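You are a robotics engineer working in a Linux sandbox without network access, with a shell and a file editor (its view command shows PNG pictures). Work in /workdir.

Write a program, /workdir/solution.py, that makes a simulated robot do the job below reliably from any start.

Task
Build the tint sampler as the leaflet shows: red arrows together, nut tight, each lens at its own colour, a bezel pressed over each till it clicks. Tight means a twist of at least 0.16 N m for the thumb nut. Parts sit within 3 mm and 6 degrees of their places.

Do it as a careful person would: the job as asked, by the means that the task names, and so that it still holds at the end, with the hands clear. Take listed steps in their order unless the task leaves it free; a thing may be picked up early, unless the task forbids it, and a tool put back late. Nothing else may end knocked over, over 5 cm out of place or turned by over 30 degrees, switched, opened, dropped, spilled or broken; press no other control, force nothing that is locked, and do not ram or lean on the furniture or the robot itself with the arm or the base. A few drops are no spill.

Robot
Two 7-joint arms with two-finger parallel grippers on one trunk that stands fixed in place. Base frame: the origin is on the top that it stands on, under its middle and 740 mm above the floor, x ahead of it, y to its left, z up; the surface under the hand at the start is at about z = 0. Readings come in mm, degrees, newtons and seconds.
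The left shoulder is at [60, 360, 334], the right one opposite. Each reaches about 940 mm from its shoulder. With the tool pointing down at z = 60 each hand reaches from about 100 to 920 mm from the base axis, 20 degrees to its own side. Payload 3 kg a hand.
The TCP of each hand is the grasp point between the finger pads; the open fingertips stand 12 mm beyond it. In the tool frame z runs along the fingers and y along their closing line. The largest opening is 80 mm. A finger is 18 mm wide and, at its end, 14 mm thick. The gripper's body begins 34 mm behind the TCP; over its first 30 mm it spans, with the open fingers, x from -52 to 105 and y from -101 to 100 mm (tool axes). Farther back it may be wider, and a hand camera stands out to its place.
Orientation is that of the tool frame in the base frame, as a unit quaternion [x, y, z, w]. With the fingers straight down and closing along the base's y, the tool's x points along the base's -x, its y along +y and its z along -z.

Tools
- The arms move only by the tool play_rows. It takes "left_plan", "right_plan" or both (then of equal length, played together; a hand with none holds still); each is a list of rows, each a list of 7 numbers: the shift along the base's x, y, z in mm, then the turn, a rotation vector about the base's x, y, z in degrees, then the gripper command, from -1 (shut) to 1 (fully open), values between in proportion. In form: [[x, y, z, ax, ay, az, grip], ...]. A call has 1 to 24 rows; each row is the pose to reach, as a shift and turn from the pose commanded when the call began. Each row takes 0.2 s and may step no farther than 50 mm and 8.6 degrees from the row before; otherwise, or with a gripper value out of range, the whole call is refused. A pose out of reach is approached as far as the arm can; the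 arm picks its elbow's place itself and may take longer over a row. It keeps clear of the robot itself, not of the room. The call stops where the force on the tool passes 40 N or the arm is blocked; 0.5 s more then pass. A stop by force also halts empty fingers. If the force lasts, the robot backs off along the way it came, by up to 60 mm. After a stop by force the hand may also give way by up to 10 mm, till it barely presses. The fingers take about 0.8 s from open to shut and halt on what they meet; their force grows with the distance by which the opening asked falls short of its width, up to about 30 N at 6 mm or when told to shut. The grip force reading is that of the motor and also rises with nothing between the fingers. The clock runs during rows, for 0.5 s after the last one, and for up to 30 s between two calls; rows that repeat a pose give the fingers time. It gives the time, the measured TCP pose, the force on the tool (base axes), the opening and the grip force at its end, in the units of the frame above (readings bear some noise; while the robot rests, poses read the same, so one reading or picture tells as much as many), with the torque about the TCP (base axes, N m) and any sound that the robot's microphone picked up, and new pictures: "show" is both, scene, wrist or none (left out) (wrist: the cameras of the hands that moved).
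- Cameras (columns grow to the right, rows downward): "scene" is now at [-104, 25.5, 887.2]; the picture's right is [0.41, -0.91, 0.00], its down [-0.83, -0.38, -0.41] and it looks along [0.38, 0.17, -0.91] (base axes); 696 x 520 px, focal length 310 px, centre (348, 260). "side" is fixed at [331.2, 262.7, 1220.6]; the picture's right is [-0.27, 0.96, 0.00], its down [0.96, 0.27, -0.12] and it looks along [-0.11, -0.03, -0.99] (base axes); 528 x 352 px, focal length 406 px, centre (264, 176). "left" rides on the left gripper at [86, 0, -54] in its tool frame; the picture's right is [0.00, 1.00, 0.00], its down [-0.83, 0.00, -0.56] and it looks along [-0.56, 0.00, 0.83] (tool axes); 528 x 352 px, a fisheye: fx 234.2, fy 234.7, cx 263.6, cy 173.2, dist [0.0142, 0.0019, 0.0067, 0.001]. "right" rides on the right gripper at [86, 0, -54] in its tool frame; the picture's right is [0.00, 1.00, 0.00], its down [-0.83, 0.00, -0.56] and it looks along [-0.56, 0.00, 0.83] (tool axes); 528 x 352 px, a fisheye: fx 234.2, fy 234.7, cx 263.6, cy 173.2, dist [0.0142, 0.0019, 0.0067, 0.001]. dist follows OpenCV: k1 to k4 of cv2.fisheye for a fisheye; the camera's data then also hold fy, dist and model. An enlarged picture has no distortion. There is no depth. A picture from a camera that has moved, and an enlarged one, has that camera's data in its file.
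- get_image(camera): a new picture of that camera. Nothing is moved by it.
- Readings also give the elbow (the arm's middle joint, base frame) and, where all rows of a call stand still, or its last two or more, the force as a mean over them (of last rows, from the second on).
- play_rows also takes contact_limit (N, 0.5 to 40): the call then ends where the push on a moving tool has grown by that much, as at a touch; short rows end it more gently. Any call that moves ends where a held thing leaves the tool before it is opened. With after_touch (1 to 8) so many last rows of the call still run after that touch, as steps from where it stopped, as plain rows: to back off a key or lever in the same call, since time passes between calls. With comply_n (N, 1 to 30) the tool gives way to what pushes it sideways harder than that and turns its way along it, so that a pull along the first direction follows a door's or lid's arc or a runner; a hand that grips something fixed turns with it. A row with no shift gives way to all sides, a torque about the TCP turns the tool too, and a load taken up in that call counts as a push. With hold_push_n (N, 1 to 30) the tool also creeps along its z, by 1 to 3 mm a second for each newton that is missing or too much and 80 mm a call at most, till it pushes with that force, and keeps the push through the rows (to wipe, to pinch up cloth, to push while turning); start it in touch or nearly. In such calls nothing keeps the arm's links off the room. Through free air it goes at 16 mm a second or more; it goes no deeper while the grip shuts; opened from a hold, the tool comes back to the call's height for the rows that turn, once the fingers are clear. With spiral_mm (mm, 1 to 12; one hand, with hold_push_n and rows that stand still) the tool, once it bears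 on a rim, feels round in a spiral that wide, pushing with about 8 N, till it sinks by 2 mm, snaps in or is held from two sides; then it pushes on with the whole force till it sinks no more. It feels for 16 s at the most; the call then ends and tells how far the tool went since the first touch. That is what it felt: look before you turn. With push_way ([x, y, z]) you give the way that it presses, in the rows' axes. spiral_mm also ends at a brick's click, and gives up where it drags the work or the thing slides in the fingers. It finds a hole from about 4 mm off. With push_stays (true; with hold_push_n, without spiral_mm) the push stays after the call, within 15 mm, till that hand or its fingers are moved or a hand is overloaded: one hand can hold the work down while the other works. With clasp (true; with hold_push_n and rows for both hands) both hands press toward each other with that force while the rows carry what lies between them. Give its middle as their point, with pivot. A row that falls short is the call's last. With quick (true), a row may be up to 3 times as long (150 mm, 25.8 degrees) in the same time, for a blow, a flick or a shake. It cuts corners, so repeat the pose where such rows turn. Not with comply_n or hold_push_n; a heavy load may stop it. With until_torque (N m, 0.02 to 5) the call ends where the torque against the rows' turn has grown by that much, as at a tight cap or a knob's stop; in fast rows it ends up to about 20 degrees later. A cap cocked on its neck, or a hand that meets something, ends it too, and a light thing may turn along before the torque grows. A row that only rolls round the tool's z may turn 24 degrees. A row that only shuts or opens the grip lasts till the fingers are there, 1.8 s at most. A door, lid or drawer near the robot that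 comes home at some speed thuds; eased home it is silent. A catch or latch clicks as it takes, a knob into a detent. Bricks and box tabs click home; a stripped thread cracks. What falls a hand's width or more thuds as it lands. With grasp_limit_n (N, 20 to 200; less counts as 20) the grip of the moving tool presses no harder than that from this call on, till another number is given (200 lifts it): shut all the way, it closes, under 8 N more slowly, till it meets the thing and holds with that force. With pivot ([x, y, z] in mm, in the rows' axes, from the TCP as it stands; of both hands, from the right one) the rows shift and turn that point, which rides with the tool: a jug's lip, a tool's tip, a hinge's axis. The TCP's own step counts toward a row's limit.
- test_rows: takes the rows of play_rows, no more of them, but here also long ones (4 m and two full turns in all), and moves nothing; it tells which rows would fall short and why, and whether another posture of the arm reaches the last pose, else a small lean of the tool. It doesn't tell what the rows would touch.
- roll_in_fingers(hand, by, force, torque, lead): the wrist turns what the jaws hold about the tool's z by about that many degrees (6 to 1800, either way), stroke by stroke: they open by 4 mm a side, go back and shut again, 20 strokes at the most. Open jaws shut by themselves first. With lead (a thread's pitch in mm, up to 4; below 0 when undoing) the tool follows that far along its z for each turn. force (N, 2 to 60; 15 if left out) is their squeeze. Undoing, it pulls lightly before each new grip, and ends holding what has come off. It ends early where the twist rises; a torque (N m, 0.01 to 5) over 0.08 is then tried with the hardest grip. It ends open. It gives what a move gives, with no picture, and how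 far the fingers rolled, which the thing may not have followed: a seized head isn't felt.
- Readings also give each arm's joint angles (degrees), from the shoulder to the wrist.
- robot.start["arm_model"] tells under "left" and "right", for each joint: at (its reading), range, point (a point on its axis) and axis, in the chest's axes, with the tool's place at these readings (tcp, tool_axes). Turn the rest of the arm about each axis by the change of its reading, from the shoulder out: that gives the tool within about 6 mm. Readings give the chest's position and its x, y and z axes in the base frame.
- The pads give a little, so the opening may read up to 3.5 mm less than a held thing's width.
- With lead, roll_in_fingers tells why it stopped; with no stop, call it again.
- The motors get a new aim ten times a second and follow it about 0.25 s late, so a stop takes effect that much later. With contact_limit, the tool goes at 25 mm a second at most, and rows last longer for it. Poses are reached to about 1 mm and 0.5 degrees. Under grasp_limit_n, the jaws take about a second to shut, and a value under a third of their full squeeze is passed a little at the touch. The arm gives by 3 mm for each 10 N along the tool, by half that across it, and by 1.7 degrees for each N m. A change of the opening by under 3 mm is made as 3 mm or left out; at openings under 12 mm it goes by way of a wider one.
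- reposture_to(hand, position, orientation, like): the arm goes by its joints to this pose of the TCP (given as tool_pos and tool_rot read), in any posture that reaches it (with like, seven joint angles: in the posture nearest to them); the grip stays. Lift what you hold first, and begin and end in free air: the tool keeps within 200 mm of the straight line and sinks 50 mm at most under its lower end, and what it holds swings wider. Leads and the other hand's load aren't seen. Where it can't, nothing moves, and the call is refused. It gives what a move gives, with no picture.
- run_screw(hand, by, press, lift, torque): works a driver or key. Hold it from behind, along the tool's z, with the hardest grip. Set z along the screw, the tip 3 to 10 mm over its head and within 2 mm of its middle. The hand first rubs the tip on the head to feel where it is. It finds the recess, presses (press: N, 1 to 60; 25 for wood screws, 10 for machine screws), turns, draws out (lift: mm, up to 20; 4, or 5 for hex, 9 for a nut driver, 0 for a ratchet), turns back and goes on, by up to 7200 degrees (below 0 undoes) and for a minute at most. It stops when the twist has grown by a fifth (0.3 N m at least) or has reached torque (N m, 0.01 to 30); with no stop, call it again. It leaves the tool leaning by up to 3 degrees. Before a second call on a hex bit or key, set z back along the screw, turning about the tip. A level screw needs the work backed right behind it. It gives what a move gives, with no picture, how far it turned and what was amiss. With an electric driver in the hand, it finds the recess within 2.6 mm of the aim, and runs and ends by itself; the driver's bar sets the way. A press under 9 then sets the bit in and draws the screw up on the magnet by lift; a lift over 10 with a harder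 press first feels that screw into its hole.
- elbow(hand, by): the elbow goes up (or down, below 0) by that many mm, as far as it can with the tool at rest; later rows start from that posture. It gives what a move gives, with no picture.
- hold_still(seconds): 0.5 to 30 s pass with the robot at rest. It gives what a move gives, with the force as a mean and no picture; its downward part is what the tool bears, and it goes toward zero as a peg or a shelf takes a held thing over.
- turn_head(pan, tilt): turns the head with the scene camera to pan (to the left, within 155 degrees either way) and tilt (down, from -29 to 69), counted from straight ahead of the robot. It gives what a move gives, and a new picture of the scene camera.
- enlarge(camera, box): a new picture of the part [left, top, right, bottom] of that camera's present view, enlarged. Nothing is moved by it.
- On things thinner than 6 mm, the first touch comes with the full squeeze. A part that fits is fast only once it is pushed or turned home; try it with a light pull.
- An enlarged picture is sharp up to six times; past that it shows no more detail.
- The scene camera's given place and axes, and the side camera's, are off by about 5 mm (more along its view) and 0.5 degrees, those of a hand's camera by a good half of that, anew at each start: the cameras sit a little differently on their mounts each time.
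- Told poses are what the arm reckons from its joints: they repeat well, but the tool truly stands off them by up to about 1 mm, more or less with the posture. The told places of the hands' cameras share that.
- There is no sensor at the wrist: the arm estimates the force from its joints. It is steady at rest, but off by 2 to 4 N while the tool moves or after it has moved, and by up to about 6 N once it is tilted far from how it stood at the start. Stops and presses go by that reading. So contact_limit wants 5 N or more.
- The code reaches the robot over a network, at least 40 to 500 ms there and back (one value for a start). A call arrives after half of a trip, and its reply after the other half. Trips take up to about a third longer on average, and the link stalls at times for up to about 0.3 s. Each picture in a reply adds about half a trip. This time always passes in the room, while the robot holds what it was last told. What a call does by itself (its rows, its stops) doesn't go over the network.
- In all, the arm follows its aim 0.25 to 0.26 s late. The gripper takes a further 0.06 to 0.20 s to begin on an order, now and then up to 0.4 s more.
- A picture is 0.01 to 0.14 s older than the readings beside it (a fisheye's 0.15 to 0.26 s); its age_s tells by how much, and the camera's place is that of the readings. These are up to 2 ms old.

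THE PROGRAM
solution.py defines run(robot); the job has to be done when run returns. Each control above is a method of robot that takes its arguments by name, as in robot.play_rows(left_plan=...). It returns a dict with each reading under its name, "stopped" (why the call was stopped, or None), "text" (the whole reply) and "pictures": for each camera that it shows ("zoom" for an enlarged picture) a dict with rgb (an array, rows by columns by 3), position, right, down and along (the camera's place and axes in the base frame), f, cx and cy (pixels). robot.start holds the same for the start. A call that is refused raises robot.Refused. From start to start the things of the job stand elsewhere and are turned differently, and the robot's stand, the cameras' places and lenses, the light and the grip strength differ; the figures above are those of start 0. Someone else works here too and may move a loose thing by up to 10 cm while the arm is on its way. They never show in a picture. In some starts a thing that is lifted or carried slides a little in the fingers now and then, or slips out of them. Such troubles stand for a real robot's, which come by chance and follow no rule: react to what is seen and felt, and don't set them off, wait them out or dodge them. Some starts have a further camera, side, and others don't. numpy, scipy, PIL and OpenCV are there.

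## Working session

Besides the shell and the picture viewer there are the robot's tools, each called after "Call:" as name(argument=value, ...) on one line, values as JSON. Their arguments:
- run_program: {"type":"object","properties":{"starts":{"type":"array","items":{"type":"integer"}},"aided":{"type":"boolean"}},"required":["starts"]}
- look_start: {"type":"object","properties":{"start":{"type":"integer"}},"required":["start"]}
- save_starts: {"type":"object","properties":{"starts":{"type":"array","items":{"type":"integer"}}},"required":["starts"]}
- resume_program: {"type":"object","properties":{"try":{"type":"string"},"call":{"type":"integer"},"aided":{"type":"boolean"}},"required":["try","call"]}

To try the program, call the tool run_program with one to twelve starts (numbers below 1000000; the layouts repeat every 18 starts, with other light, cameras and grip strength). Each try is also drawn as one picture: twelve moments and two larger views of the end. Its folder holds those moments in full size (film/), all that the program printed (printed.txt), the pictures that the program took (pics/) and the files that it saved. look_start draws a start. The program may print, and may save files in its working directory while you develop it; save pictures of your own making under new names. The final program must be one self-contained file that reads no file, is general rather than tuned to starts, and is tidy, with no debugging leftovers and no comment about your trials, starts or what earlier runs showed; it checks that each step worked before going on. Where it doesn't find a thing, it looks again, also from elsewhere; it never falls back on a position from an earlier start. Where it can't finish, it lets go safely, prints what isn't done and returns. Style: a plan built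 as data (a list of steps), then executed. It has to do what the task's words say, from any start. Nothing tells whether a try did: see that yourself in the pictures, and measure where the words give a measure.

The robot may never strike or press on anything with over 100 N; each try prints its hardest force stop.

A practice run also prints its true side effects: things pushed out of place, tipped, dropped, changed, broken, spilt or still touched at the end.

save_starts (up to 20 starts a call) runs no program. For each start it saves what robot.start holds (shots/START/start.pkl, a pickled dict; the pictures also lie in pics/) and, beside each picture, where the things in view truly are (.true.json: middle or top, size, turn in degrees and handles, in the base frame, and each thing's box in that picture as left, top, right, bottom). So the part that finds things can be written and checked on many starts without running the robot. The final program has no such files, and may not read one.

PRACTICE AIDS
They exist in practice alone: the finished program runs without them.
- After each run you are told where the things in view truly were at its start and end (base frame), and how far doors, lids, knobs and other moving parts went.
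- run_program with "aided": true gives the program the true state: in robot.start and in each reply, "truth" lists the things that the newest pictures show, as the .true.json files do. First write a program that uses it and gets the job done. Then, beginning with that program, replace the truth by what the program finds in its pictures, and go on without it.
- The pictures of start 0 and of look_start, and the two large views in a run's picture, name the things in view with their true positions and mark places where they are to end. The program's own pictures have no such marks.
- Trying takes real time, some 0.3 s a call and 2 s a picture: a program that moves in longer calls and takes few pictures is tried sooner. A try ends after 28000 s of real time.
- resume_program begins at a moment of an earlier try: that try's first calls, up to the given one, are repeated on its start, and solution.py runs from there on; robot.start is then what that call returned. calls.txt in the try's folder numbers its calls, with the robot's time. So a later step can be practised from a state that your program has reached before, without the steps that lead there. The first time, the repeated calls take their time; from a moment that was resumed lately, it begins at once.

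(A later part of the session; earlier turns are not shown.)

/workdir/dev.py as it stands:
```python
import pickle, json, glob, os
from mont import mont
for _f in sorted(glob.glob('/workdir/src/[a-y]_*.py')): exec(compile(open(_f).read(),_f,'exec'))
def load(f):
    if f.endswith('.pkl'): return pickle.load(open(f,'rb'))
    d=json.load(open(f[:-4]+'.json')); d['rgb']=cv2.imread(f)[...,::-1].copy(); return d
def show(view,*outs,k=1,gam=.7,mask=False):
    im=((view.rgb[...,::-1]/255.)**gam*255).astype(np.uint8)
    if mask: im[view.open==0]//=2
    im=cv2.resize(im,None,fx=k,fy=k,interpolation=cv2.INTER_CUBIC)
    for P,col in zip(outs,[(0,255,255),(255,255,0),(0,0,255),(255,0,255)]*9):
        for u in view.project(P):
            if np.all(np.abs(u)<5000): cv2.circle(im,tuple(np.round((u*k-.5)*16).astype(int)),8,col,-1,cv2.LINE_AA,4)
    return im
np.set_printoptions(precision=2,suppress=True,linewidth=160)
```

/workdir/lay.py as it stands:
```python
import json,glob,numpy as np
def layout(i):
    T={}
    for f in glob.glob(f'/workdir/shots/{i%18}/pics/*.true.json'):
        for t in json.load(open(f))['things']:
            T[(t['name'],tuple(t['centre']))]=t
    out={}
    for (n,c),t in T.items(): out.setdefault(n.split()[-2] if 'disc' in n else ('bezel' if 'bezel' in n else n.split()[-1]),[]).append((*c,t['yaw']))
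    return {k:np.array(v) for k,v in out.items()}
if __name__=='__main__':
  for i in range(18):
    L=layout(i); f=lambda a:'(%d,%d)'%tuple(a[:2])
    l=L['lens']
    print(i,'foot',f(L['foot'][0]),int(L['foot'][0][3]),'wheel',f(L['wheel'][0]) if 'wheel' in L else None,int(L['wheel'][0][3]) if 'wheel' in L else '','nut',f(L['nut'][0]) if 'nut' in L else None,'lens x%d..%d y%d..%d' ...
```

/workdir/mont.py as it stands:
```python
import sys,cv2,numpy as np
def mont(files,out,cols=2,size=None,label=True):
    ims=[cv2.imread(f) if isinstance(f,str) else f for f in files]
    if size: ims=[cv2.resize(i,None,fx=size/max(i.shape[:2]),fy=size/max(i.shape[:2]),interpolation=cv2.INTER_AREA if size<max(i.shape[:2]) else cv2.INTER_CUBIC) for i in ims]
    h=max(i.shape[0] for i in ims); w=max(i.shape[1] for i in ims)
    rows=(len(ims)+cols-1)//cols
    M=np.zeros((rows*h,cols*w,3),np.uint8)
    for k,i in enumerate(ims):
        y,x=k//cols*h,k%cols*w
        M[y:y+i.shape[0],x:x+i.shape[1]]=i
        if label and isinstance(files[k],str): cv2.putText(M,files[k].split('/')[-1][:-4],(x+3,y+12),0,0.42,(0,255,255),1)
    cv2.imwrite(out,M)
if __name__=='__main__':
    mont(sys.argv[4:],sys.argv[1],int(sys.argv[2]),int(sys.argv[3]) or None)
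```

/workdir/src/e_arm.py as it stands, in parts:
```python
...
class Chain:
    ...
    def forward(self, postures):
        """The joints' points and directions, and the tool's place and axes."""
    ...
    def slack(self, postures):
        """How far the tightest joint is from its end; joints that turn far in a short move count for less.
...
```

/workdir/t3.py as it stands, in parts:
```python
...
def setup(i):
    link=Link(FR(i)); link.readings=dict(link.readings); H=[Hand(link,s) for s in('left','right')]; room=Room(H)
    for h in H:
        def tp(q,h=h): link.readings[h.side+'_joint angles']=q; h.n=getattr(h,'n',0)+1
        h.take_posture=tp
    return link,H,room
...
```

```bash
cd /workdir; cat src/c_parts.py src/d_find.py
```

```text
# ---------------------------------------------------------------- the parts
# Each part's frame stands in the middle of its underside; the x axis points at the red arrow.

FOOT_RADIUS, FOOT_TOP, STUD_TOP, PITCH = 125.7, 22.0, 58.0, 1.25
WHEEL_RADIUS, PLATE, WINDOW, RIM_TOP, HUB_RADIUS, HUB_TOP = 112.8, 4.0, 17.57, 7.5, 16.5, 24.0
RIM_RADIUS = 22.9
NUT_RADIUS, NUT_HEIGHT, WAIST, COLLAR, BORE = 14.9, 15.0, 6.2, 8.0, 4.3
LENS_RADIUS, LENS_EDGE, PEG_TOP = 20.0, 4.5, 20.0
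BEZEL_RADIUS, BEZEL_HOLE, BEZEL_WALL, BEZEL_TOP, SKIRT, LIP = 26.5, 17.4, 8.25, 9.0, 23.9, 5.7
POCKET_ANGLES = 22.5 + 45.0 * np.arange(8)
POCKETS = 80.0 * heading(POCKET_ANGLES) + PLATE * UP
DOTS = 32.0 * heading(POCKET_ANGLES) + PLATE * UP

LEAFLET_DEPTH, LEAFLET_WIDTH, LEAFLET_HEIGHT = 151.0, 422.0, 264.0

# The lenses' own colours, in the leaflet's order, and the share of the ground that shows through each.
TINTS = {"yellow": (77, 63, 0), "orange": (95, 30, 0), "brown": (79, 52, 33), "grey": (58, 58, 58),
         "pink": (82, 29, 49), "purple": (49, 15, 86), "blue": (6, 31, 95), "green": (18, 93, 33)}
CLEARNESS = np.array([0.36 * (colour in ("brown", "grey")) for colour in TINTS])

SMALL = ("nut", "lens", "bezel")

# The room that each kind takes up, as posts round its axis: radius and top.
BULK = {
    "foot": [(FOOT_RADIUS, FOOT_TOP), (10.0, STUD_TOP)],
    "wheel": [(WHEEL_RADIUS, RIM_TOP), (HUB_RADIUS, HUB_TOP)],
    "nut": [(NUT_RADIUS, NUT_HEIGHT)],
    "lens": [(LENS_RADIUS, LENS_EDGE + 1.5)],
    "bezel": [(BEZEL_RADIUS, BEZEL_TOP)],
    "peg": [(34.0, 8.0), (10.0, PEG_TOP)],
}

Shape = namedtuple("Shape", "outline tubes radius height")


def wheel_shape(covered=(), nut=False):
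    """The wheel, with bezels on the covered pockets."""
    edges = [circle(*dot, 7.68) for dot in DOTS] + [circle(0, 0, z, WHEEL_RADIUS, 4.0) for z in (0.0, PLATE)]
    tubes = [(0, 0, -1, HUB_RADIUS, PLATE, HUB_TOP + NUT_HEIGHT * nut), (0, 0, 104, WHEEL_RADIUS, 0.0, PLATE)]
    for index, (x, y, _) in enumerate(POCKETS):
        if index in covered:
            tubes.append((x, y, -1, BEZEL_RADIUS, PLATE, PLATE + BEZEL_WALL))
            edges += [circle(x, y, PLATE + BEZEL_WALL, BEZEL_RADIUS), circle(x, y, PLATE + BEZEL_TOP, BEZEL_HOLE)]
        else:
            tubes += [(x, y, WINDOW, RIM_RADIUS, 0.0, PLATE), (x, y, 20.5, RIM_RADIUS, PLATE, RIM_TOP)]
            edges += [circle(x, y, z, WINDOW) for z in (0.0, PLATE)] + [circle(x, y, RIM_TOP, RIM_RADIUS, 3.0)]
    return Shape(joined(edges), tubes, WHEEL_RADIUS, PLATE)


def round_shape(corners, tubes, step=1.0):
    """A turned part, from the radius and height of each edge and its tubes (inner and outer radius, foot, top)."""
    edges = [circle(0, 0, z, radius, step) for radius, z in corners]
    return Shape(joined(edges), [(0, 0, *tube) for tube in tubes], *max(corners))


SHAPES = {
    "foot": round_shape([(FOOT_RADIUS, 0), (FOOT_RADIUS, FOOT_TOP)], [(-1, FOOT_RADIUS, 0, FOOT_TOP)], 4.0),
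    "wheel": wheel_shape(),
    "nut": round_shape([(BORE, 0), (COLLAR, 0), (NUT_RADIUS, WAIST), (NUT_RADIUS, NUT_HEIGHT), (BORE, NUT_HEIGHT)],
                       [(BORE, COLLAR, 0, WAIST), (BORE, NUT_RADIUS, WAIST, NUT_HEIGHT)]),
    "lens": round_shape([(LENS_RADIUS, 0), (LENS_RADIUS, LENS_EDGE)], [(-1, LENS_RADIUS, 0, LENS_EDGE)]),
    "bezel": round_shape([(SKIRT, 0), (BEZEL_RADIUS, 0), (BEZEL_RADIUS, BEZEL_WALL), (BEZEL_HOLE, BEZEL_TOP), (BEZEL_HOLE, LIP)],
                         [(SKIRT, BEZEL_RADIUS, 0, LIP), (BEZEL_HOLE, BEZEL_RADIUS, LIP, BEZEL_WALL)]),
}


def middle(shape, pose):
    return pose(shape.height / 2 * UP)


def underside(shape, pose):
    """The height of a part's lowest point."""
    return pose(shape.outline.points)[:, 2].min()


def visible(shape, pose, view):
    return in_sight(shape.outline, pose.inverse()(view.camera.p), shape.tubes)


def leaflet_border(margin):
    """Points round the sloping leaflet, this far outside its edge; its frame lies in the middle of its lower edge."""
    slope = np.array([LEAFLET_DEPTH, 0.0, LEAFLET_HEIGHT])
    low, high, side = -margin * unit(slope), slope + margin * unit(slope), np.array([0, LEAFLET_WIDTH / 2 + margin, 0])
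    corners = [low - side, low + side, high + side, high - side]
    return np.vstack([np.linspace(corners[k - 1], corners[k], 12) for k in range(4)])


def envelope(pose, radius, height):
    """Points round the foot and the top of a cylinder."""
    ring = radius * heading(np.arange(0, 360, 30))
    return pose(np.vstack([ring, ring + height * UP]))


class Thing:
    """A part of the sampler, or a peg of the lens tray. Its pose is None till it has been seen."""

    def __init__(self, kind, colour=None, pose=None):
        self.kind, self.colour, self.pose = kind, colour, pose
        self.name = f"{colour} {kind}" if colour else kind
        self.seat = None  # its pose in the wheel's frame, once it is fitted
        self.rough = False  # seen by the head's camera alone

    @property
    def posts(self):
        hulls = [(radius, envelope(self.pose, radius, top)) for radius, top in BULK[self.kind]]
        return [(*hull.mean(0)[:2], radius, hull[:, 2].max()) for radius, hull in hulls]


# ---------------------------------------------------------------- finding things

def flat(*heights):
    return [level(height * UP) for height in heights]


def resting(kind, floors, tilts):
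    """The poses over x = y = 0 in which a part lies on these floors with these tilts, to every side."""
    shape, poses = SHAPES[kind], []
    for floor, tilt in grid(floors, tilts):
        for yaw in range(0, 360, 30 if tilt % 180 else 360):
            pose = level([0, 0, 0], yaw).turned(tilt * heading(yaw + 90))
            poses.append(pose.shifted(floor * UP - [*middle(shape, pose)[:2], underside(shape, pose)]))
    return poses


def slant(pose):
    """How far a part is from lying level, either side up."""
    return min(pose.tilt, 180 - pose.tilt)


def matches(view, shape, lies, centre, reach):
    """Where a shape matches the edges within reach of a point: Fits, the best first.

    lies are the poses, at x = y = 0, in which it may lie. The search runs in the picture as it would look from above.
    """
    tops = [middle(shape, lie)[2] + shape.height / 2 for lie in lies]
    centre, eye = np.array([*centre[:2], np.mean(tops)]), view.camera.p
    step = min(3.0, shape.radius / 20)
    half = int((reach + 1.4 * shape.radius) / step)
    offsets = step * np.arange(-half, half + 1)
    pixels = view.project(centre + grid(offsets, offsets, [0])).reshape(len(offsets), -1, 2)
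    zoom = step * view.scale(centre)
    smooth = cv2.GaussianBlur(view.rgb, (0, 0), 0.35 * zoom)
    from_above = cv2.remap(smooth, (pixels - 0.5).astype(np.float32), None, cv2.INTER_LINEAR)
    field = widened(thin_edges(from_above, max(1.0, 0.7 / zoom)) * view.shows(pixels), 1.2)

    def flattened(points):
        return (eye + (points - eye) * (centre[2] - eye[2]) / (points[:, 2:] - eye[2]) - centre)[:, :2] / step

    found = []
    for lie, top in zip(lies, tops):
        growth = (centre[2] - eye[2]) / (top - eye[2])
        pose = lie.shifted((eye + (centre - eye) / growth) * [1, 1, 0])
        outline = visible(shape, pose, view)
        points = flattened(pose(outline.points))
        along = unit(flattened(pose(outline.points + 0.1 * outline.tangents)) - points)
        size = int(np.abs(points).max()) + 1
        pattern = np.zeros((2 * size + 1, 2 * size + 1), complex)
        np.add.at(pattern, tuple(np.round(points).astype(int).T + size), (along[:, 0] - 1j * along[:, 1]) ** 2)
        scores = sum(cv2.filter2D(part(field).astype(np.float32), -1, part(pattern), borderType=cv2.BORDER_CONSTANT)
                     for part in (np.real, np.imag)) / len(points)
        for row, column in np.argwhere((scores == maximum_filter(scores, 15)) & (scores > 0.3)):
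            shift = np.array([offsets[row], offsets[column], 0.0])
            if np.abs(shift).max() <= reach:
                found.append(Fit(pose.shifted(shift / growth), float(scores[row, column])))
    return sorted(found, key=lambda fit: -fit.support)


def find_leaflet(view):
    """The leaflet is the sloping sheet that is whiter than all that lies round it."""
    white = cv2.GaussianBlur(view.rgb.min(2), (0, 0), 1.5) / np.percentile(view.rgb.min(2), 95)

    def whiteness(points):
        at = np.clip(view.project(points), 0, view.size - 1).astype(int)
        return white[at[..., 1], at[..., 0]]

    best = np.array([500.0, 0.0, 0.0])
    for reach, step in (([250, 650, 30], [14, 14, 5]), ([15, 15, 5], [3, 3, 1])):
        tries = best + grid(*(np.arange(-r, r + 1, s) for r, s in zip(reach, step)))
        axes, places = turn(tries[:, 2:] * UP).transpose(0, 2, 1), tries[:, None] * [1, 1, 0]
        inside, outside = (whiteness(leaflet_border(margin) @ axes + places) for margin in (-9, 9))
        scores = np.clip(inside - outside, -0.4, 0.4).mean(1)
        best = tries[scores.argmax()]
    return Fit(level(best * [1, 1, 0], best[2]), float(scores.max() / 0.4))


def redness(colours):
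    return (colours[..., 0] - colours[..., 1:].max(-1)) / (colours.sum(-1) + 30)


def ring_colour(view, pose, radii, height):
    """The median colour on rings round a part's axis; NaN if they are out of sight."""
    colours = view.colours(pose(np.vstack([circle(0, 0, height, radius).points for radius in radii])))
    return np.median(colours, 0) if len(colours) else np.full(3, np.nan)


def credible(view, kind, pose):
    """The nut is red but for the collar on its underside. Other parts, seen edge-on, could be any straight edges."""
    facing = unit(view.camera.p - pose.p) @ pose.R[:, 2]
    if kind != "nut":
        return abs(facing) > 0.3
    rings = joined(circle(0, 0, NUT_HEIGHT - 2, radius) for radius in (7.0, 9.5, 12.0))
    red = redness(view.colours(pose(rings.points))) > 0.16
    return red.sum() > (0.88 if facing > 0.3 else 0.5) * len(red)


def facing_arrow(view, kind, pose):
    """The pose of the foot or the wheel, turned so that its x axis points at the red arrow; None if none shows."""
    radius, height, step = (118.0, FOOT_TOP, 0.25) if kind == "foot" else (103.5, PLATE, 45.0)
    angles = np.arange(0.0, 360.0, step)
    patch = grid([radius - 2.5, radius, radius + 2.5], np.arange(-3.0, 3.1), [height])
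    pixels = view.project(pose(patch @ turn(angles[:, None] * UP).transpose(0, 2, 1)))
    red = (redness(view.sample(pixels)) * view.shows(pixels)).mean(1)
    return pose.turned(angles[red.argmax()] * UP) if red.max() > np.median(red) + 0.07 else None


def unlikeness(colours):
    """How far colours are from the tints, whatever their brightness."""
    return np.nan_to_num(((unit(colours) - unit(np.array(list(TINTS.values())))) ** 2).sum(-1))


def tint_misfits(view, lens):
    """How badly the lens at a pose suits each tint, allowing for the ground that is seen beside it."""
    rings = np.multiply.outer([LENS_RADIUS - 4, LENS_RADIUS + 4], heading(np.arange(0, 360, 10))) + LENS_EDGE * UP
    pixels = view.project(lens(rings))
    inside, ground = view.sample(pixels[:, view.shows(pixels).all(0)])
    return dict(zip(TINTS, unlikeness(np.median(inside - CLEARNESS[:, None, None] * ground, 1))))


def read_dots(view, wheel):
    """For each colour, the number of the pocket that has its dot."""
    eye, colours = wheel.inverse()(view.camera.p), []
    for centre in DOTS:
        seen = view.colours(wheel(in_sight(circle(*centre, 6.0), eye, SHAPES["wheel"].tubes).points))
        colours.append(np.median(seen, 0) if len(seen) else np.full(3, np.nan))
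    if np.isnan(colours).any(1).sum() > 1:
        return None
    return dict(zip(TINTS, linear_sum_assignment(unlikeness(np.array(colours)[:, None]).T)[1]))


def lens_at_pocket(view, pocket):
    """How a lens lies at a pocket, flat in it or with one side on the rim; None if neither suits the view."""
    shape = SHAPES["lens"]
    seated = view.locate(shape, pocket.shifted(0.4 * UP), np.array([0.35, 0.35, 0.4, 0.2, 0.2, 0.01]))
    perches = [pocket.shifted(3.6 * heading(way) + 2.1 * UP).turned(8.5 * heading(way - 90)) for way in range(0, 360, 45)]
    perched = max((view.locate(shape, perch, np.array([1, 1, 0.3, 2, 2, 0.01])) for perch in perches),
                  key=lambda fit: fit.support)
    best = perched if perched.support > seated.support + 0.045 and perched.pose.tilt > 4 else seated
    return best.pose if best.support > 0.62 else None


# How each kind is looked for from afar: the ways that it lies at first, the further tilts that it may have after
# a fall, and the least support that counts. A kind may be mistaken for one after it, but not the other way round.
FROM_AFAR = {
    "foot": (flat(0), [], 0.5),
    "wheel": ([level([0, 0, 0], yaw) for yaw in range(0, 45, 5)], [], 0.45),
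    "nut": (flat(0), [90, 180], 0.5),
    "bezel": (resting("bezel", [0], [0, 25]), [45, 65, 90, 135, 160, 180], 0.58),
    "lens": (flat(0) + resting("lens", [-13], [40]), [20, 65], 0.52),
}
Sighting = namedtuple("Sighting", "kind pose support rough misfits", defaults=(False, {}))


def sightings(view, kind, centre, reach, rough=False, fallen=True):
    """All that looks like a thing of this kind within reach of a point, and lies about as high as that.

    The red of an arrow or of the nut leaves no doubt, and adds to the support.
    """
    shape, (lies, tilts, least) = SHAPES[kind], FROM_AFAR[kind]
    height = max(centre[2], PEG_TOP * (kind == "lens"))
    lies = [lie.shifted(height * UP) for lie in lies] + resting(kind, [centre[2]], tilts * fallen)
    fits = [Fit(pose, support - 0.002 * slant(pose) * (kind != "nut"))
            for pose, support in matches(view, shape, lies, centre, reach)]
    found, seen = [], []
    for pose, support in sorted(fits, key=lambda fit: -fit.support):
        if support < least or any(apart(pose.p, other) < 0.6 * shape.radius for other in seen) \
                or not credible(view, kind, pose):
            continue
        seen.append(pose.p)
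        if kind in ("foot", "wheel"):
            pose = facing_arrow(view, kind, view.locate(shape, pose, np.array([3, 3, 0.5, 0.05, 0.05, 3])).pose)
        if pose:
            support += 0.2 * (kind in ("foot", "wheel", "nut"))
            misfits = tint_misfits(view, pose) if kind == "lens" else {}
            found.append(Sighting(kind, level([*middle(shape, pose)[:2], height], pose.yaw), support, rough, misfits))
    return found


def explained_by(found, other):
    """Whether the sighting of a small part shows only what another sighting shows."""
    distance = apart(found.pose.p, other.pose.p)
    if other.kind in SMALL:
        return found.kind in SMALL and distance < 40
    return found.kind in SMALL and distance < SHAPES[other.kind].radius and found.pose.p[2] < FOOT_TOP


def ways_to_lie(thing):
    """The ways that a thing may lie, in groups from the likeliest on, each with the spread of its guesses."""
    kind, yaw = thing.kind, thing.pose.yaw
    if kind == "foot":
        yield [level([0, 0, 0], yaw)], [2, 2, 0.7, 0.1, 0.1, 0.01]
    elif kind == "wheel":
        yield [level(z * UP, yaw + off) for z, off in grid([0, FOOT_TOP], [-4, 0, 4])], [2, 2, 1, 0.1, 0.1, 2]
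    else:
        heights, floors = np.arange(0, 60 if kind == "nut" else 40, 4), [0, 13, 26]
        yield flat(*heights), [1.5, 1.5, 2, 0.1, 0.1, 0.1]
        yield flat(*heights), [2, 2, 3, 5, 5, 0.1]
        yield resting(kind, floors, [17, 35, 55, 75]), [2.5, 2.5, 4, 6, 6, 0.1]
        if kind != "lens":
            yield resting(kind, heights, [180]), [2, 2, 3, 5, 5, 0.1]
            yield resting(kind, floors, [90, 115, 140, 160]), [2.5, 2.5, 4, 6, 6, 0.1]


def pinpoint(view, thing, reach, may_lie):
    """Exactly how a thing lies, from a close view of the place where it is expected; None if it isn't there."""
    shape, best = SHAPES[thing.kind], Fit(None, 0.55)
    for lies, spread in ways_to_lie(thing):
        found = (guess for guess, _ in matches(view, shape, lies, thing.pose.p, reach) if may_lie(view, thing, guess))
        for guess in islice(found, 3):
            fit = view.locate(shape, guess, np.array(spread))
            if fit.support > best.support + 0.02 and may_lie(view, thing, fit.pose):
                best = fit
        if best.support > 0.9:
            break
    if best.pose and thing.kind in ("foot", "wheel"):
        return facing_arrow(view, thing.kind, best.pose) or best.pose
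    return best.pose


def bare_places(view, mat):
    """Places where the table shows nothing but the mat's colour, and how far that holds round each."""
    step, xs, ys = 10.0, np.arange(0.0, 700.0, 10.0), np.arange(-800.0, 800.0, 10.0)
    places = grid(xs, ys, [0])
    pixels = view.project(places)
    bare = (np.linalg.norm(unit(view.sample(pixels)) - unit(mat), axis=1) < 0.15) & view.shows(pixels)
    room = step * distance_transform_edt(np.pad(bare.reshape(len(xs), -1), 1))[1:-1, 1:-1]
    return places, room.ravel()
```

```bash
cd /workdir; cat tr.sh; ls runs | tail -5; grep -n "REFUSED\|LEG\|SETBACK\|STEP\|travel" runs/045_start1032/trace.txt | cut -c1-260 | head -90
```

```text
#!/bin/bash
# tr.sh run from to [exclude]
awk -v a=$2 -v b=$3 '$1+0>=a && $1+0<=b' runs/$1*/trace.txt | grep -v "${4:-look v}" | sed 's/ yaw -\?0.0 tilt 0.0//; s/np.float64(\([0-9.]\{3\}\)[0-9]*)/\1/; s/; the commanded.*//; s/  */ /g; s/\(\[[0-9.]*, [0-9.]*, [0-9.]*\),[0-9., ]*\]/\1..]/' | cut -c1-${W:-170}
044_start1023
045_start1030
045_start1031
045_start1032
045_start1033
1:   0.0 == STEP get the hands ready call 0
4:  20.3 == STEP survey call 11
7:  22.5 == STEP up call 22
8:  43.3   travel right merit 25.6 [220.  -8.  90.] yaw -135 [  63.    5.    2.  158.   -1.   17. -159.]
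12:  59.6 == STEP flip call 35
13:  62.2   travel right merit 27.5 [230. -18.  90.] yaw -140 [  25.   12.   35.  147.    0.   42. -160.]
16:  76.7    REFUSED reposture_to was refused: it found no way there; nothing moved call 43
17:  79.5    REFUSED reposture_to was refused: it found no way there; nothing moved call 44
18:  81.4    REFUSED reposture_to was refused: it found no way there; nothing moved call 45
19:  81.4    REFUSED reposture_to was refused: it found no way there; nothing moved call 45
20:  81.4    LEG right [72.0, 51.0, 2.0, 86.0, 16.0, 109.0, -5.0] [73.0, 61.0, 1.0, 73.0, 18.0, 123.0, 5.0] yellow lens
21:  81.4    LEG right [72.0, 51.0, 2.0, 86.0, 16.0, 109.0, -5.0] [74.0, 71.0, -0.0, 59.0, 21.0, 138.0, 16.0] yellow lens
22:  81.4    LEG right [72.0, 31.0, 2.0, 113.0, 10.0, 80.0, -28.0] [74.0, 71.0, -0.0, 59.0, 21.0, 138.0, 16.0] yellow lens
23:  81.4    LEG right [72.0, -10.0, 1.0, 167.0, 1.0, 22.0, -72.0] [74.0, 71.0, -0.0, 59.0, 21.0, 138.0, 16.0] yellow lens
24:  81.4    SETBACK there is no clear route for the right arm call 45
25:  81.4    SETBACK there is no clear route for the right arm call 45
26:  91.2    REFUSED reposture_to was refused: it found no way there; nothing moved call 47
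27:  93.5    REFUSED reposture_to was refused: it found no way there; nothing moved call 48
28:  95.3    REFUSED reposture_to was refused: it found no way there; nothing moved call 49
29:  95.3    REFUSED reposture_to was refused: it found no way there; nothing moved call 49
30:  95.3    LEG right [31.0, 75.0, 61.0, 82.0, -23.0, 113.0, 46.0] [38.0, 80.0, 56.0, 71.0, -15.0, 124.0, 46.0] yellow lens
31:  95.3    LEG right [31.0, 75.0, 61.0, 82.0, -23.0, 113.0, 46.0] [45.0, 85.0, 52.0, 60.0, -8.0, 135.0, 46.0] yellow lens
32:  95.3    LEG right [19.0, 62.0, 66.0, 104.0, -34.0, 91.0, 44.0] [45.0, 85.0, 52.0, 60.0, -8.0, 135.0, 46.0] yellow lens
33:  95.3    LEG right [-9.0, 44.0, 85.0, 147.0, -65.0, 50.0, 45.0] [45.0, 85.0, 52.0, 60.0, -8.0, 135.0, 46.0] yellow lens
34:  95.3 == STEP down call 49
35:  95.3    SETBACK there is no clear route for the right arm call 49
36:  95.3    REFUSED reposture_to was refused: it found no way there; nothing moved call 49
37: 102.0    REFUSED reposture_to was refused: it found no way there; nothing moved call 51
38: 104.5    REFUSED reposture_to was refused: it found no way there; nothing moved call 52
39: 106.2    REFUSED reposture_to was refused: it found no way there; nothing moved call 53
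40: 107.7    REFUSED reposture_to was refused: it found no way there; nothing moved call 54
41: 107.7    LEG right [63.0, 65.0, 11.0, 70.0, 13.0, 125.0, 18.0] [74.0, 71.0, -0.0, 59.0, 21.0, 138.0, 16.0] yellow lens
42: 107.7    LEG right [54.0, 59.0, 20.0, 81.0, 6.0, 112.0, 20.0] [74.0, 71.0, -0.0, 59.0, 21.0, 138.0, 16.0] yellow lens
43: 107.7    LEG right [35.0, 46.0, 40.0, 104.0, -9.0, 86.0, 23.0] [74.0, 71.0, -0.0, 59.0, 21.0, 138.0, 16.0] yellow lens
44: 107.7    LEG right [-6.0, 21.0, 81.0, 150.0, -41.0, 33.0, 30.0] [74.0, 71.0, -0.0, 59.0, 21.0, 138.0, 16.0] yellow lens
45: 109.1    SETBACK there is no clear route for the right arm call 55
46: 109.1    SETBACK there is no clear route for the right arm call 55
47: 109.1 == STEP up call 55
48: 118.4   travel right merit 31.4 [ 440. -400.   90.] yaw 15 [ 11.  54. -10.  95. -11. 120. -13.]
50: 138.6   travel left merit 26.2 [ 300. -224.   90.] yaw -135 [ 68.  34.   0. 109.   0.  37. -67.]
54: 155.1 == STEP flip call 75
55: 157.5   travel left merit 28.2 [ 300. -225.   90.] yaw -135 [ 30.  40.  36. 114.  -5.  28. -72.]
58: 170.7    REFUSED reposture_to was refused: it found no way there; nothing moved call 83
59: 176.6   travel left merit 15.3 [ 560. -360.   90.] yaw -255 [ 46.  72.  11.  58. 141.  42.  20.]
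61: 182.8 == STEP down call 88
62: 199.8   travel right merit 30.8 [ 563. -368.   90.] yaw -0 [ -1.  18.   0. 137.  -0.  25.  -0.]
66: 218.0 == STEP up call 105
67: 231.7   travel left merit 25.4 [ 230. -149.   90.] yaw -45 [ 72.  22.  -0. 130.  -1.  28.  27.]
71: 248.3 == STEP flip call 120
72: 254.1   travel left merit 26.0 [ 232. -149.   90.] yaw -230 [  55.   30.   15.  114.   -1.   56. -160.]
75: 273.6   travel left merit 25.7 [560. 560.  91.] yaw -255 [-63.  56.  23.  99.  51.  92.  33.]
77: 279.7 == STEP down call 132
78: 283.7   travel left merit 31.2 [564. 550.  90.] yaw -30 [-21.  22.   0. 130.  -0.  28. -51.]
82: 300.4 == STEP up call 145
83: 305.3   travel left merit 27.0 [308. -87.  90.] yaw -60 [ 60.  19.   1. 135.  -2.  26.   2.]
87: 321.2 == STEP flip call 158
88: 325.5   travel left merit 28.1 [307. -86.  90.] yaw -125 [  6.  28.  48. 140.  -5.  15. -71.]
91: 344.0   travel left merit 17.7 [120. 160.  90.] yaw -90 [ 38.  48.  38. 130. -23. 109.  21.]
93: 350.0 == STEP down call 172
94: 365.8   travel right merit 29.0 [120. 170.  89.] yaw -225 [ 81.  22.   2. 130.  -2.  28. -50.]
98: 384.4 == STEP up call 188
99: 386.9   travel right merit 27.1 [295. -18.  90.] yaw -210 [ 53.   8.   2. 153.  -1.  18. -94.]
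103: 403.0 == STEP flip call 200
104: 408.1   travel right merit 28.2 [295. -17.  90.] yaw -215 [-19.  23.  64. 152.  -3.  21. -99.]
107: 419.4    SETBACK there is no clear route for the right arm call 208
108: 431.0   travel right merit 20.5 [ 120. -200.   90.] yaw 75 [ 75.  34.  -2. 138.  -2.  97.  -1.]
110: 454.3   travel left merit 26.4 [ 117. -210.   90.] yaw -90 [ 64.  27.  14. 132. -36.   3.  21.]
113: 464.8    SETBACK the pink lens is not where it was call 224
115: 513.8   travel left merit 1.0 [430. 640. 400.] yaw -150 [ -35.  -17.   -2.  127.   -0.   70. -187.]
117: 540.0   travel right merit 1.0 [ 430. -640.  400.] yaw -210 [ -35.  -17.   -2.  127.   -1.   70. -187.]
119: 566.6   travel left merit 1.0 [419. 130. 400.] yaw -180 [  32.  -24.    0.  133.    0.   71. -147.]
121: 603.9   travel right merit 1.0 [ 419. -130.  400.] yaw -180 [  33.  -24.   -0.  133.   -0.   71. -147.]
123: 637.3   travel left merit 1.0 [150. 760. 400.] yaw -120 [ -78.  -27.    0.  136.    0.   71. -197.]
125: 653.6   travel right merit 1.0 [ 150. -759.  400.] yaw -240 [ -73.  -27.   -3.  136.   -2.   71. -196.]
128: 675.4   travel left merit 29.7 [ 97. -99.  90.] yaw -230 [  52.   21.   29.  133.    0.   46. -149.]
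131: 686.2    SETBACK there is no clear route for the left arm call 303
132: 694.4   travel left merit 11.1 [ 319. -400.   90.] yaw -225 [  70.   58.    8.   86. -146.   62.  -25.]
136: 752.6   travel left merit 29.6 [ 305. -386.   91.] yaw -85 [ 65.  52.   8.  82.  -2.  27. -14.]
140: 764.1    SETBACK there is no clear route for the left arm call 332
141: 764.1 == STEP down call 332
142: 764.1    SETBACK there is no clear route for the left arm call 332
143: 764.1    SETBACK there is no clear route for the left arm call 332
144: 764.1    SETBACK there is no clear route for the left arm call 332
145: 781.2   travel left merit 23.7 [480. 680.  90.] yaw 90 [-69.  68.  21.  72.  31. 117.  38.]
148: 825.0   travel left merit 1.0 [430. 640. 400.] yaw -150 [ -36.  -17.   -1.  127.   -1.   70. -186.]
150: 850.4   travel right merit 1.0 [ 430. -640.  400.] yaw -210 [ -35.  -17.   -2.  127.   -0.   70. -187.]
152: 874.9   travel left merit 1.0 [420. 130. 400.] yaw -180 [  33.  -24.   -0.  133.   -0.   70. -147.]
154: 911.0   travel right merit 1.0 [ 419. -130.  400.] yaw -180 [  33.  -24.   -0.  133.   -0.   70. -147.]
156: 942.6   travel left merit 1.0 [150. 760. 400.] yaw -120 [ -78.  -27.    1.  136.    0.   71. -198.]
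158: 959.3   travel right merit 1.0 [ 150. -760.  400.] yaw -240 [ -77.  -27.   -1.  136.   -0.   71. -197.]
```

```bash
cd /workdir; cat x8.py; cat x5.py; cat t3.py
```

```text
# ---- practice: lens pictures either side up
_wrap(Handler,'let_go',before=lambda s,h: h.load and _log('  letgo',h.load.name,'tcp',h.pose.p.round(1),'lean',h.lean,'tilt %.0f'%(h.pose@h.hold).tilt,'F',h.reading('wrist_force')))
FLIP=Pose(LENS_EDGE*UP,turn([180,0,0]))
def flip(job,thing):
    H=job.handler; st=H.shifting(thing,thing.pose@FLIP); H.pick(thing,st); st.hand.hold=st.hand.hold@FLIP; H.lay_down(st.hand)
def shot(job,thing,tag,keep=False):
    H=job.handler; st=H.shifting(thing,thing.pose); H.pick(thing,st); h=st.hand; P=h.pose@h.hold
    name=_keep(h.look(envelope(P,22,6)),tag); _pk.dump((P.p,P.R,thing.colour,h.lean),open('p'+name[1:]+'.pkl','wb'))
    if keep:
        h.lower(h.aim.shifted((thing.pose.p[2]+0.3-P.p[2])*UP)); H.let_go(h)
def run(robot):
    job=Job(robot); job.attempt(PLAN[0]); job.attempt(Step('survey',lambda j:None)); st=job.stock
    for thing in st.lenses.values():
        job.attempt(Step('up',shot,(thing,'up',True))); job.attempt(Step('flip',flip,(thing,))); job.attempt(Step('down',shot,(thing,'down',True)))
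    job.attempt(PLAN[-1])
TRIES=4


# ---- fault injection: drop the load now and then
_rng = np.random.default_rng(int(abs(1000 * time_seed)) if (time_seed := 0) else None)
def _drop_tp(h, q, *s, o=Hand.take_posture):
    job = _S['job']; end = h.chain.forward(q[None])[2][0]
    if h.load and not s and h.load.kind != 'wheel' and _S.get('drops', 0) < 9 and apart(end, job.stock.foot.pose.p) < 100 and end[2] < 100 and _rng.random() < 0.3:
        _S['drops'] = _S.get('drops', 0) + 1
        a = h.posture; shares = np.linspace(0.1, 1, 40); P = h.chain.forward(a + shares[:, None] * (q - a))[2]
        near = np.flatnonzero(apart(P, job.stock.foot.pose.p) < (135 if _rng.random() < 0.65 else 900))
        o(h, a + shares[_rng.choice(near)] * (q - a))
        _log('  DROP', h.load.name, h.pose.p.round(), 'from sampler %.0f' % apart(h.pose.p, job.stock.foot.pose.p))
        h.grip(h.width + 14); h.link('hold_still', seconds=1.0); h.grip(SHUT)
        raise Setback('dropped on purpose')
    o(h, q, *s)
Hand.take_posture = _drop_tp
from dev import *
from lay import layout
import time
class FR:
    Refused=KeyError
    def __init__(s,i): s.start=pickle.load(open(f'/workdir/shots/{i}/start.pkl','rb'))
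def setup(i):
    link=Link(FR(i)); link.readings=dict(link.readings); H=[Hand(link,s) for s in('left','right')]; room=Room(H)
    for h in H:
        def tp(q,h=h): link.readings[h.side+'_joint angles']=q; h.n=getattr(h,'n',0)+1
        h.take_posture=tp
    return link,H,room
if __name__=='__main__':
  for i in range(18):
    link,H,room=setup(i); t=time.time()
    for h in H: room.park(h)
    o=[h.n for h in H]
    for h,sg in zip(H,(1,-1)): room.travel(h,h.chain.solve([430,640*sg,400],-150*sg)[0])
    print(i,o,[h.n for h in H],round(time.time()-t,2),H[0].posture,H[1].posture)
```

```bash
cd /workdir; cat dev.py | head -30; cat > t47.py <<'E'
from t3 import *
link,H,room=setup(6)
h=H[1]; print(h.chain.range.T)
for q in ([72,51,2,86,16,109,-5],[73,61,1,73,18,123,5],[74,71,0,59,21,138,16],[31,75,61,82,-23,113,46],[38,80,56,71,-15,124,46],[45,85,52,60,-8,135,46],[63,65,11,70,13,125,18],[11,54,-10,95,-11,120,-13],[75,34,-2,138,-2,97,-1]):
    P,D,p,A=h.chain.forward(np.array([q],float)); print(q,'elbow',P[0,3].round(),'wrist',P[0,4].round(),'tcp',p[0].round(),'z',A[0,:,2].round(2), 'slack',h.chain.slack(np.array([q],float)))
E
python t47.py; sed -n 40,58p runs/045_start1032/calls.txt | cut -c1-400
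```

```text
import pickle, json, glob, os
from mont import mont
for _f in sorted(glob.glob('/workdir/src/[a-y]_*.py')): exec(compile(open(_f).read(),_f,'exec'))
def load(f):
    if f.endswith('.pkl'): return pickle.load(open(f,'rb'))
    d=json.load(open(f[:-4]+'.json')); d['rgb']=cv2.imread(f)[...,::-1].copy(); return d
def show(view,*outs,k=1,gam=.7,mask=False):
    im=((view.rgb[...,::-1]/255.)**gam*255).astype(np.uint8)
    if mask: im[view.open==0]//=2
    im=cv2.resize(im,None,fx=k,fy=k,interpolation=cv2.INTER_CUBIC)
    for P,col in zip(outs,[(0,255,255),(255,255,0),(0,0,255),(255,0,255)]*9):
        for u in view.project(P):
            if np.all(np.abs(u)<5000): cv2.circle(im,tuple(np.round((u*k-.5)*16).astype(int)),8,col,-1,cv2.LINE_AA,4)
    return im
np.set_printoptions(precision=2,suppress=True,linewidth=160)
[[-164.  -99. -164.   35. -164.  -33. -209.]
 [ 164.   99.  164.  172.  164.  179.  119.]]
[72, 51, 2, 86, 16, 109, -5] elbow [149. -76. 469.] wrist [236. 234. 245.] tcp [131. 113.  88.] z [-0.51 -0.77 -0.37] slack [18.4]
[73, 61, 1, 73, 18, 123, 5] elbow [151. -57. 415.] wrist [243. 264. 208.] tcp [126. 117.  84.] z [-0.52 -0.83 -0.19] slack [18.2]
[74, 71, 0, 59, 21, 138, 16] elbow [150. -47. 359.] wrist [246. 287. 175.] tcp [122. 119.  91.] z [-0.5  -0.87 -0.  ] slack [14.]
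[31, 75, 61, 82, -23, 113, 46] elbow [ 293. -136.  377.] wrist [279. 232. 239.] tcp [138. 127.  99.] z [-0.49 -0.77 -0.41] slack [12.]
[38, 80, 56, 71, -15, 124, 46] elbow [ 270. -110.  344.] wrist [281. 253. 194.] tcp [127. 123.  93.] z [-0.51 -0.84 -0.19] slack [9.5]
[45, 85, 52, 60, -8, 135, 46] elbow [240. -88. 311.] wrist [274. 271. 155.] tcp [117. 122.  95.] z [-0.49 -0.87 -0.  ] slack [7.]
[63, 65, 11, 70, 13, 125, 18] elbow [192. -67. 394.] wrist [284. 253. 187.] tcp [150. 110.  77.] z [-0.56 -0.82 -0.13] slack [17.]
[11, 54, -10, 95, -11, 120, -13] elbow [ 361. -316.  454.] wrist [ 634. -332.  172.] tcp [ 438. -405.   88.] z [-0.97 -0.25  0.01] slack [22.5]
[75, 34, -2, 138, -2, 97, -1] elbow [ 126. -124.  550.] wrist [172.   4. 181.] tcp [ 122. -196.   90.] z [-0.25 -0.97 -0.02] slack [17.8]
40 70.1 s play_rows
41 71.7 s play_rows
42 73.0 s play_rows
43 76.7 s reposture_to
44 79.5 s reposture_to
45 81.4 s reposture_to
46 89.6 s reposture_to
47 91.2 s reposture_to
48 93.5 s reposture_to
49 95.3 s reposture_to
50 100.0 s reposture_to
51 102.0 s reposture_to
52 104.5 s reposture_to
53 106.2 s reposture_to
54 107.7 s reposture_to
55 109.1 s play_rows
56 115.7 s reposture_to
57 118.4 s reposture_to
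58 122.1 s play_rows
```

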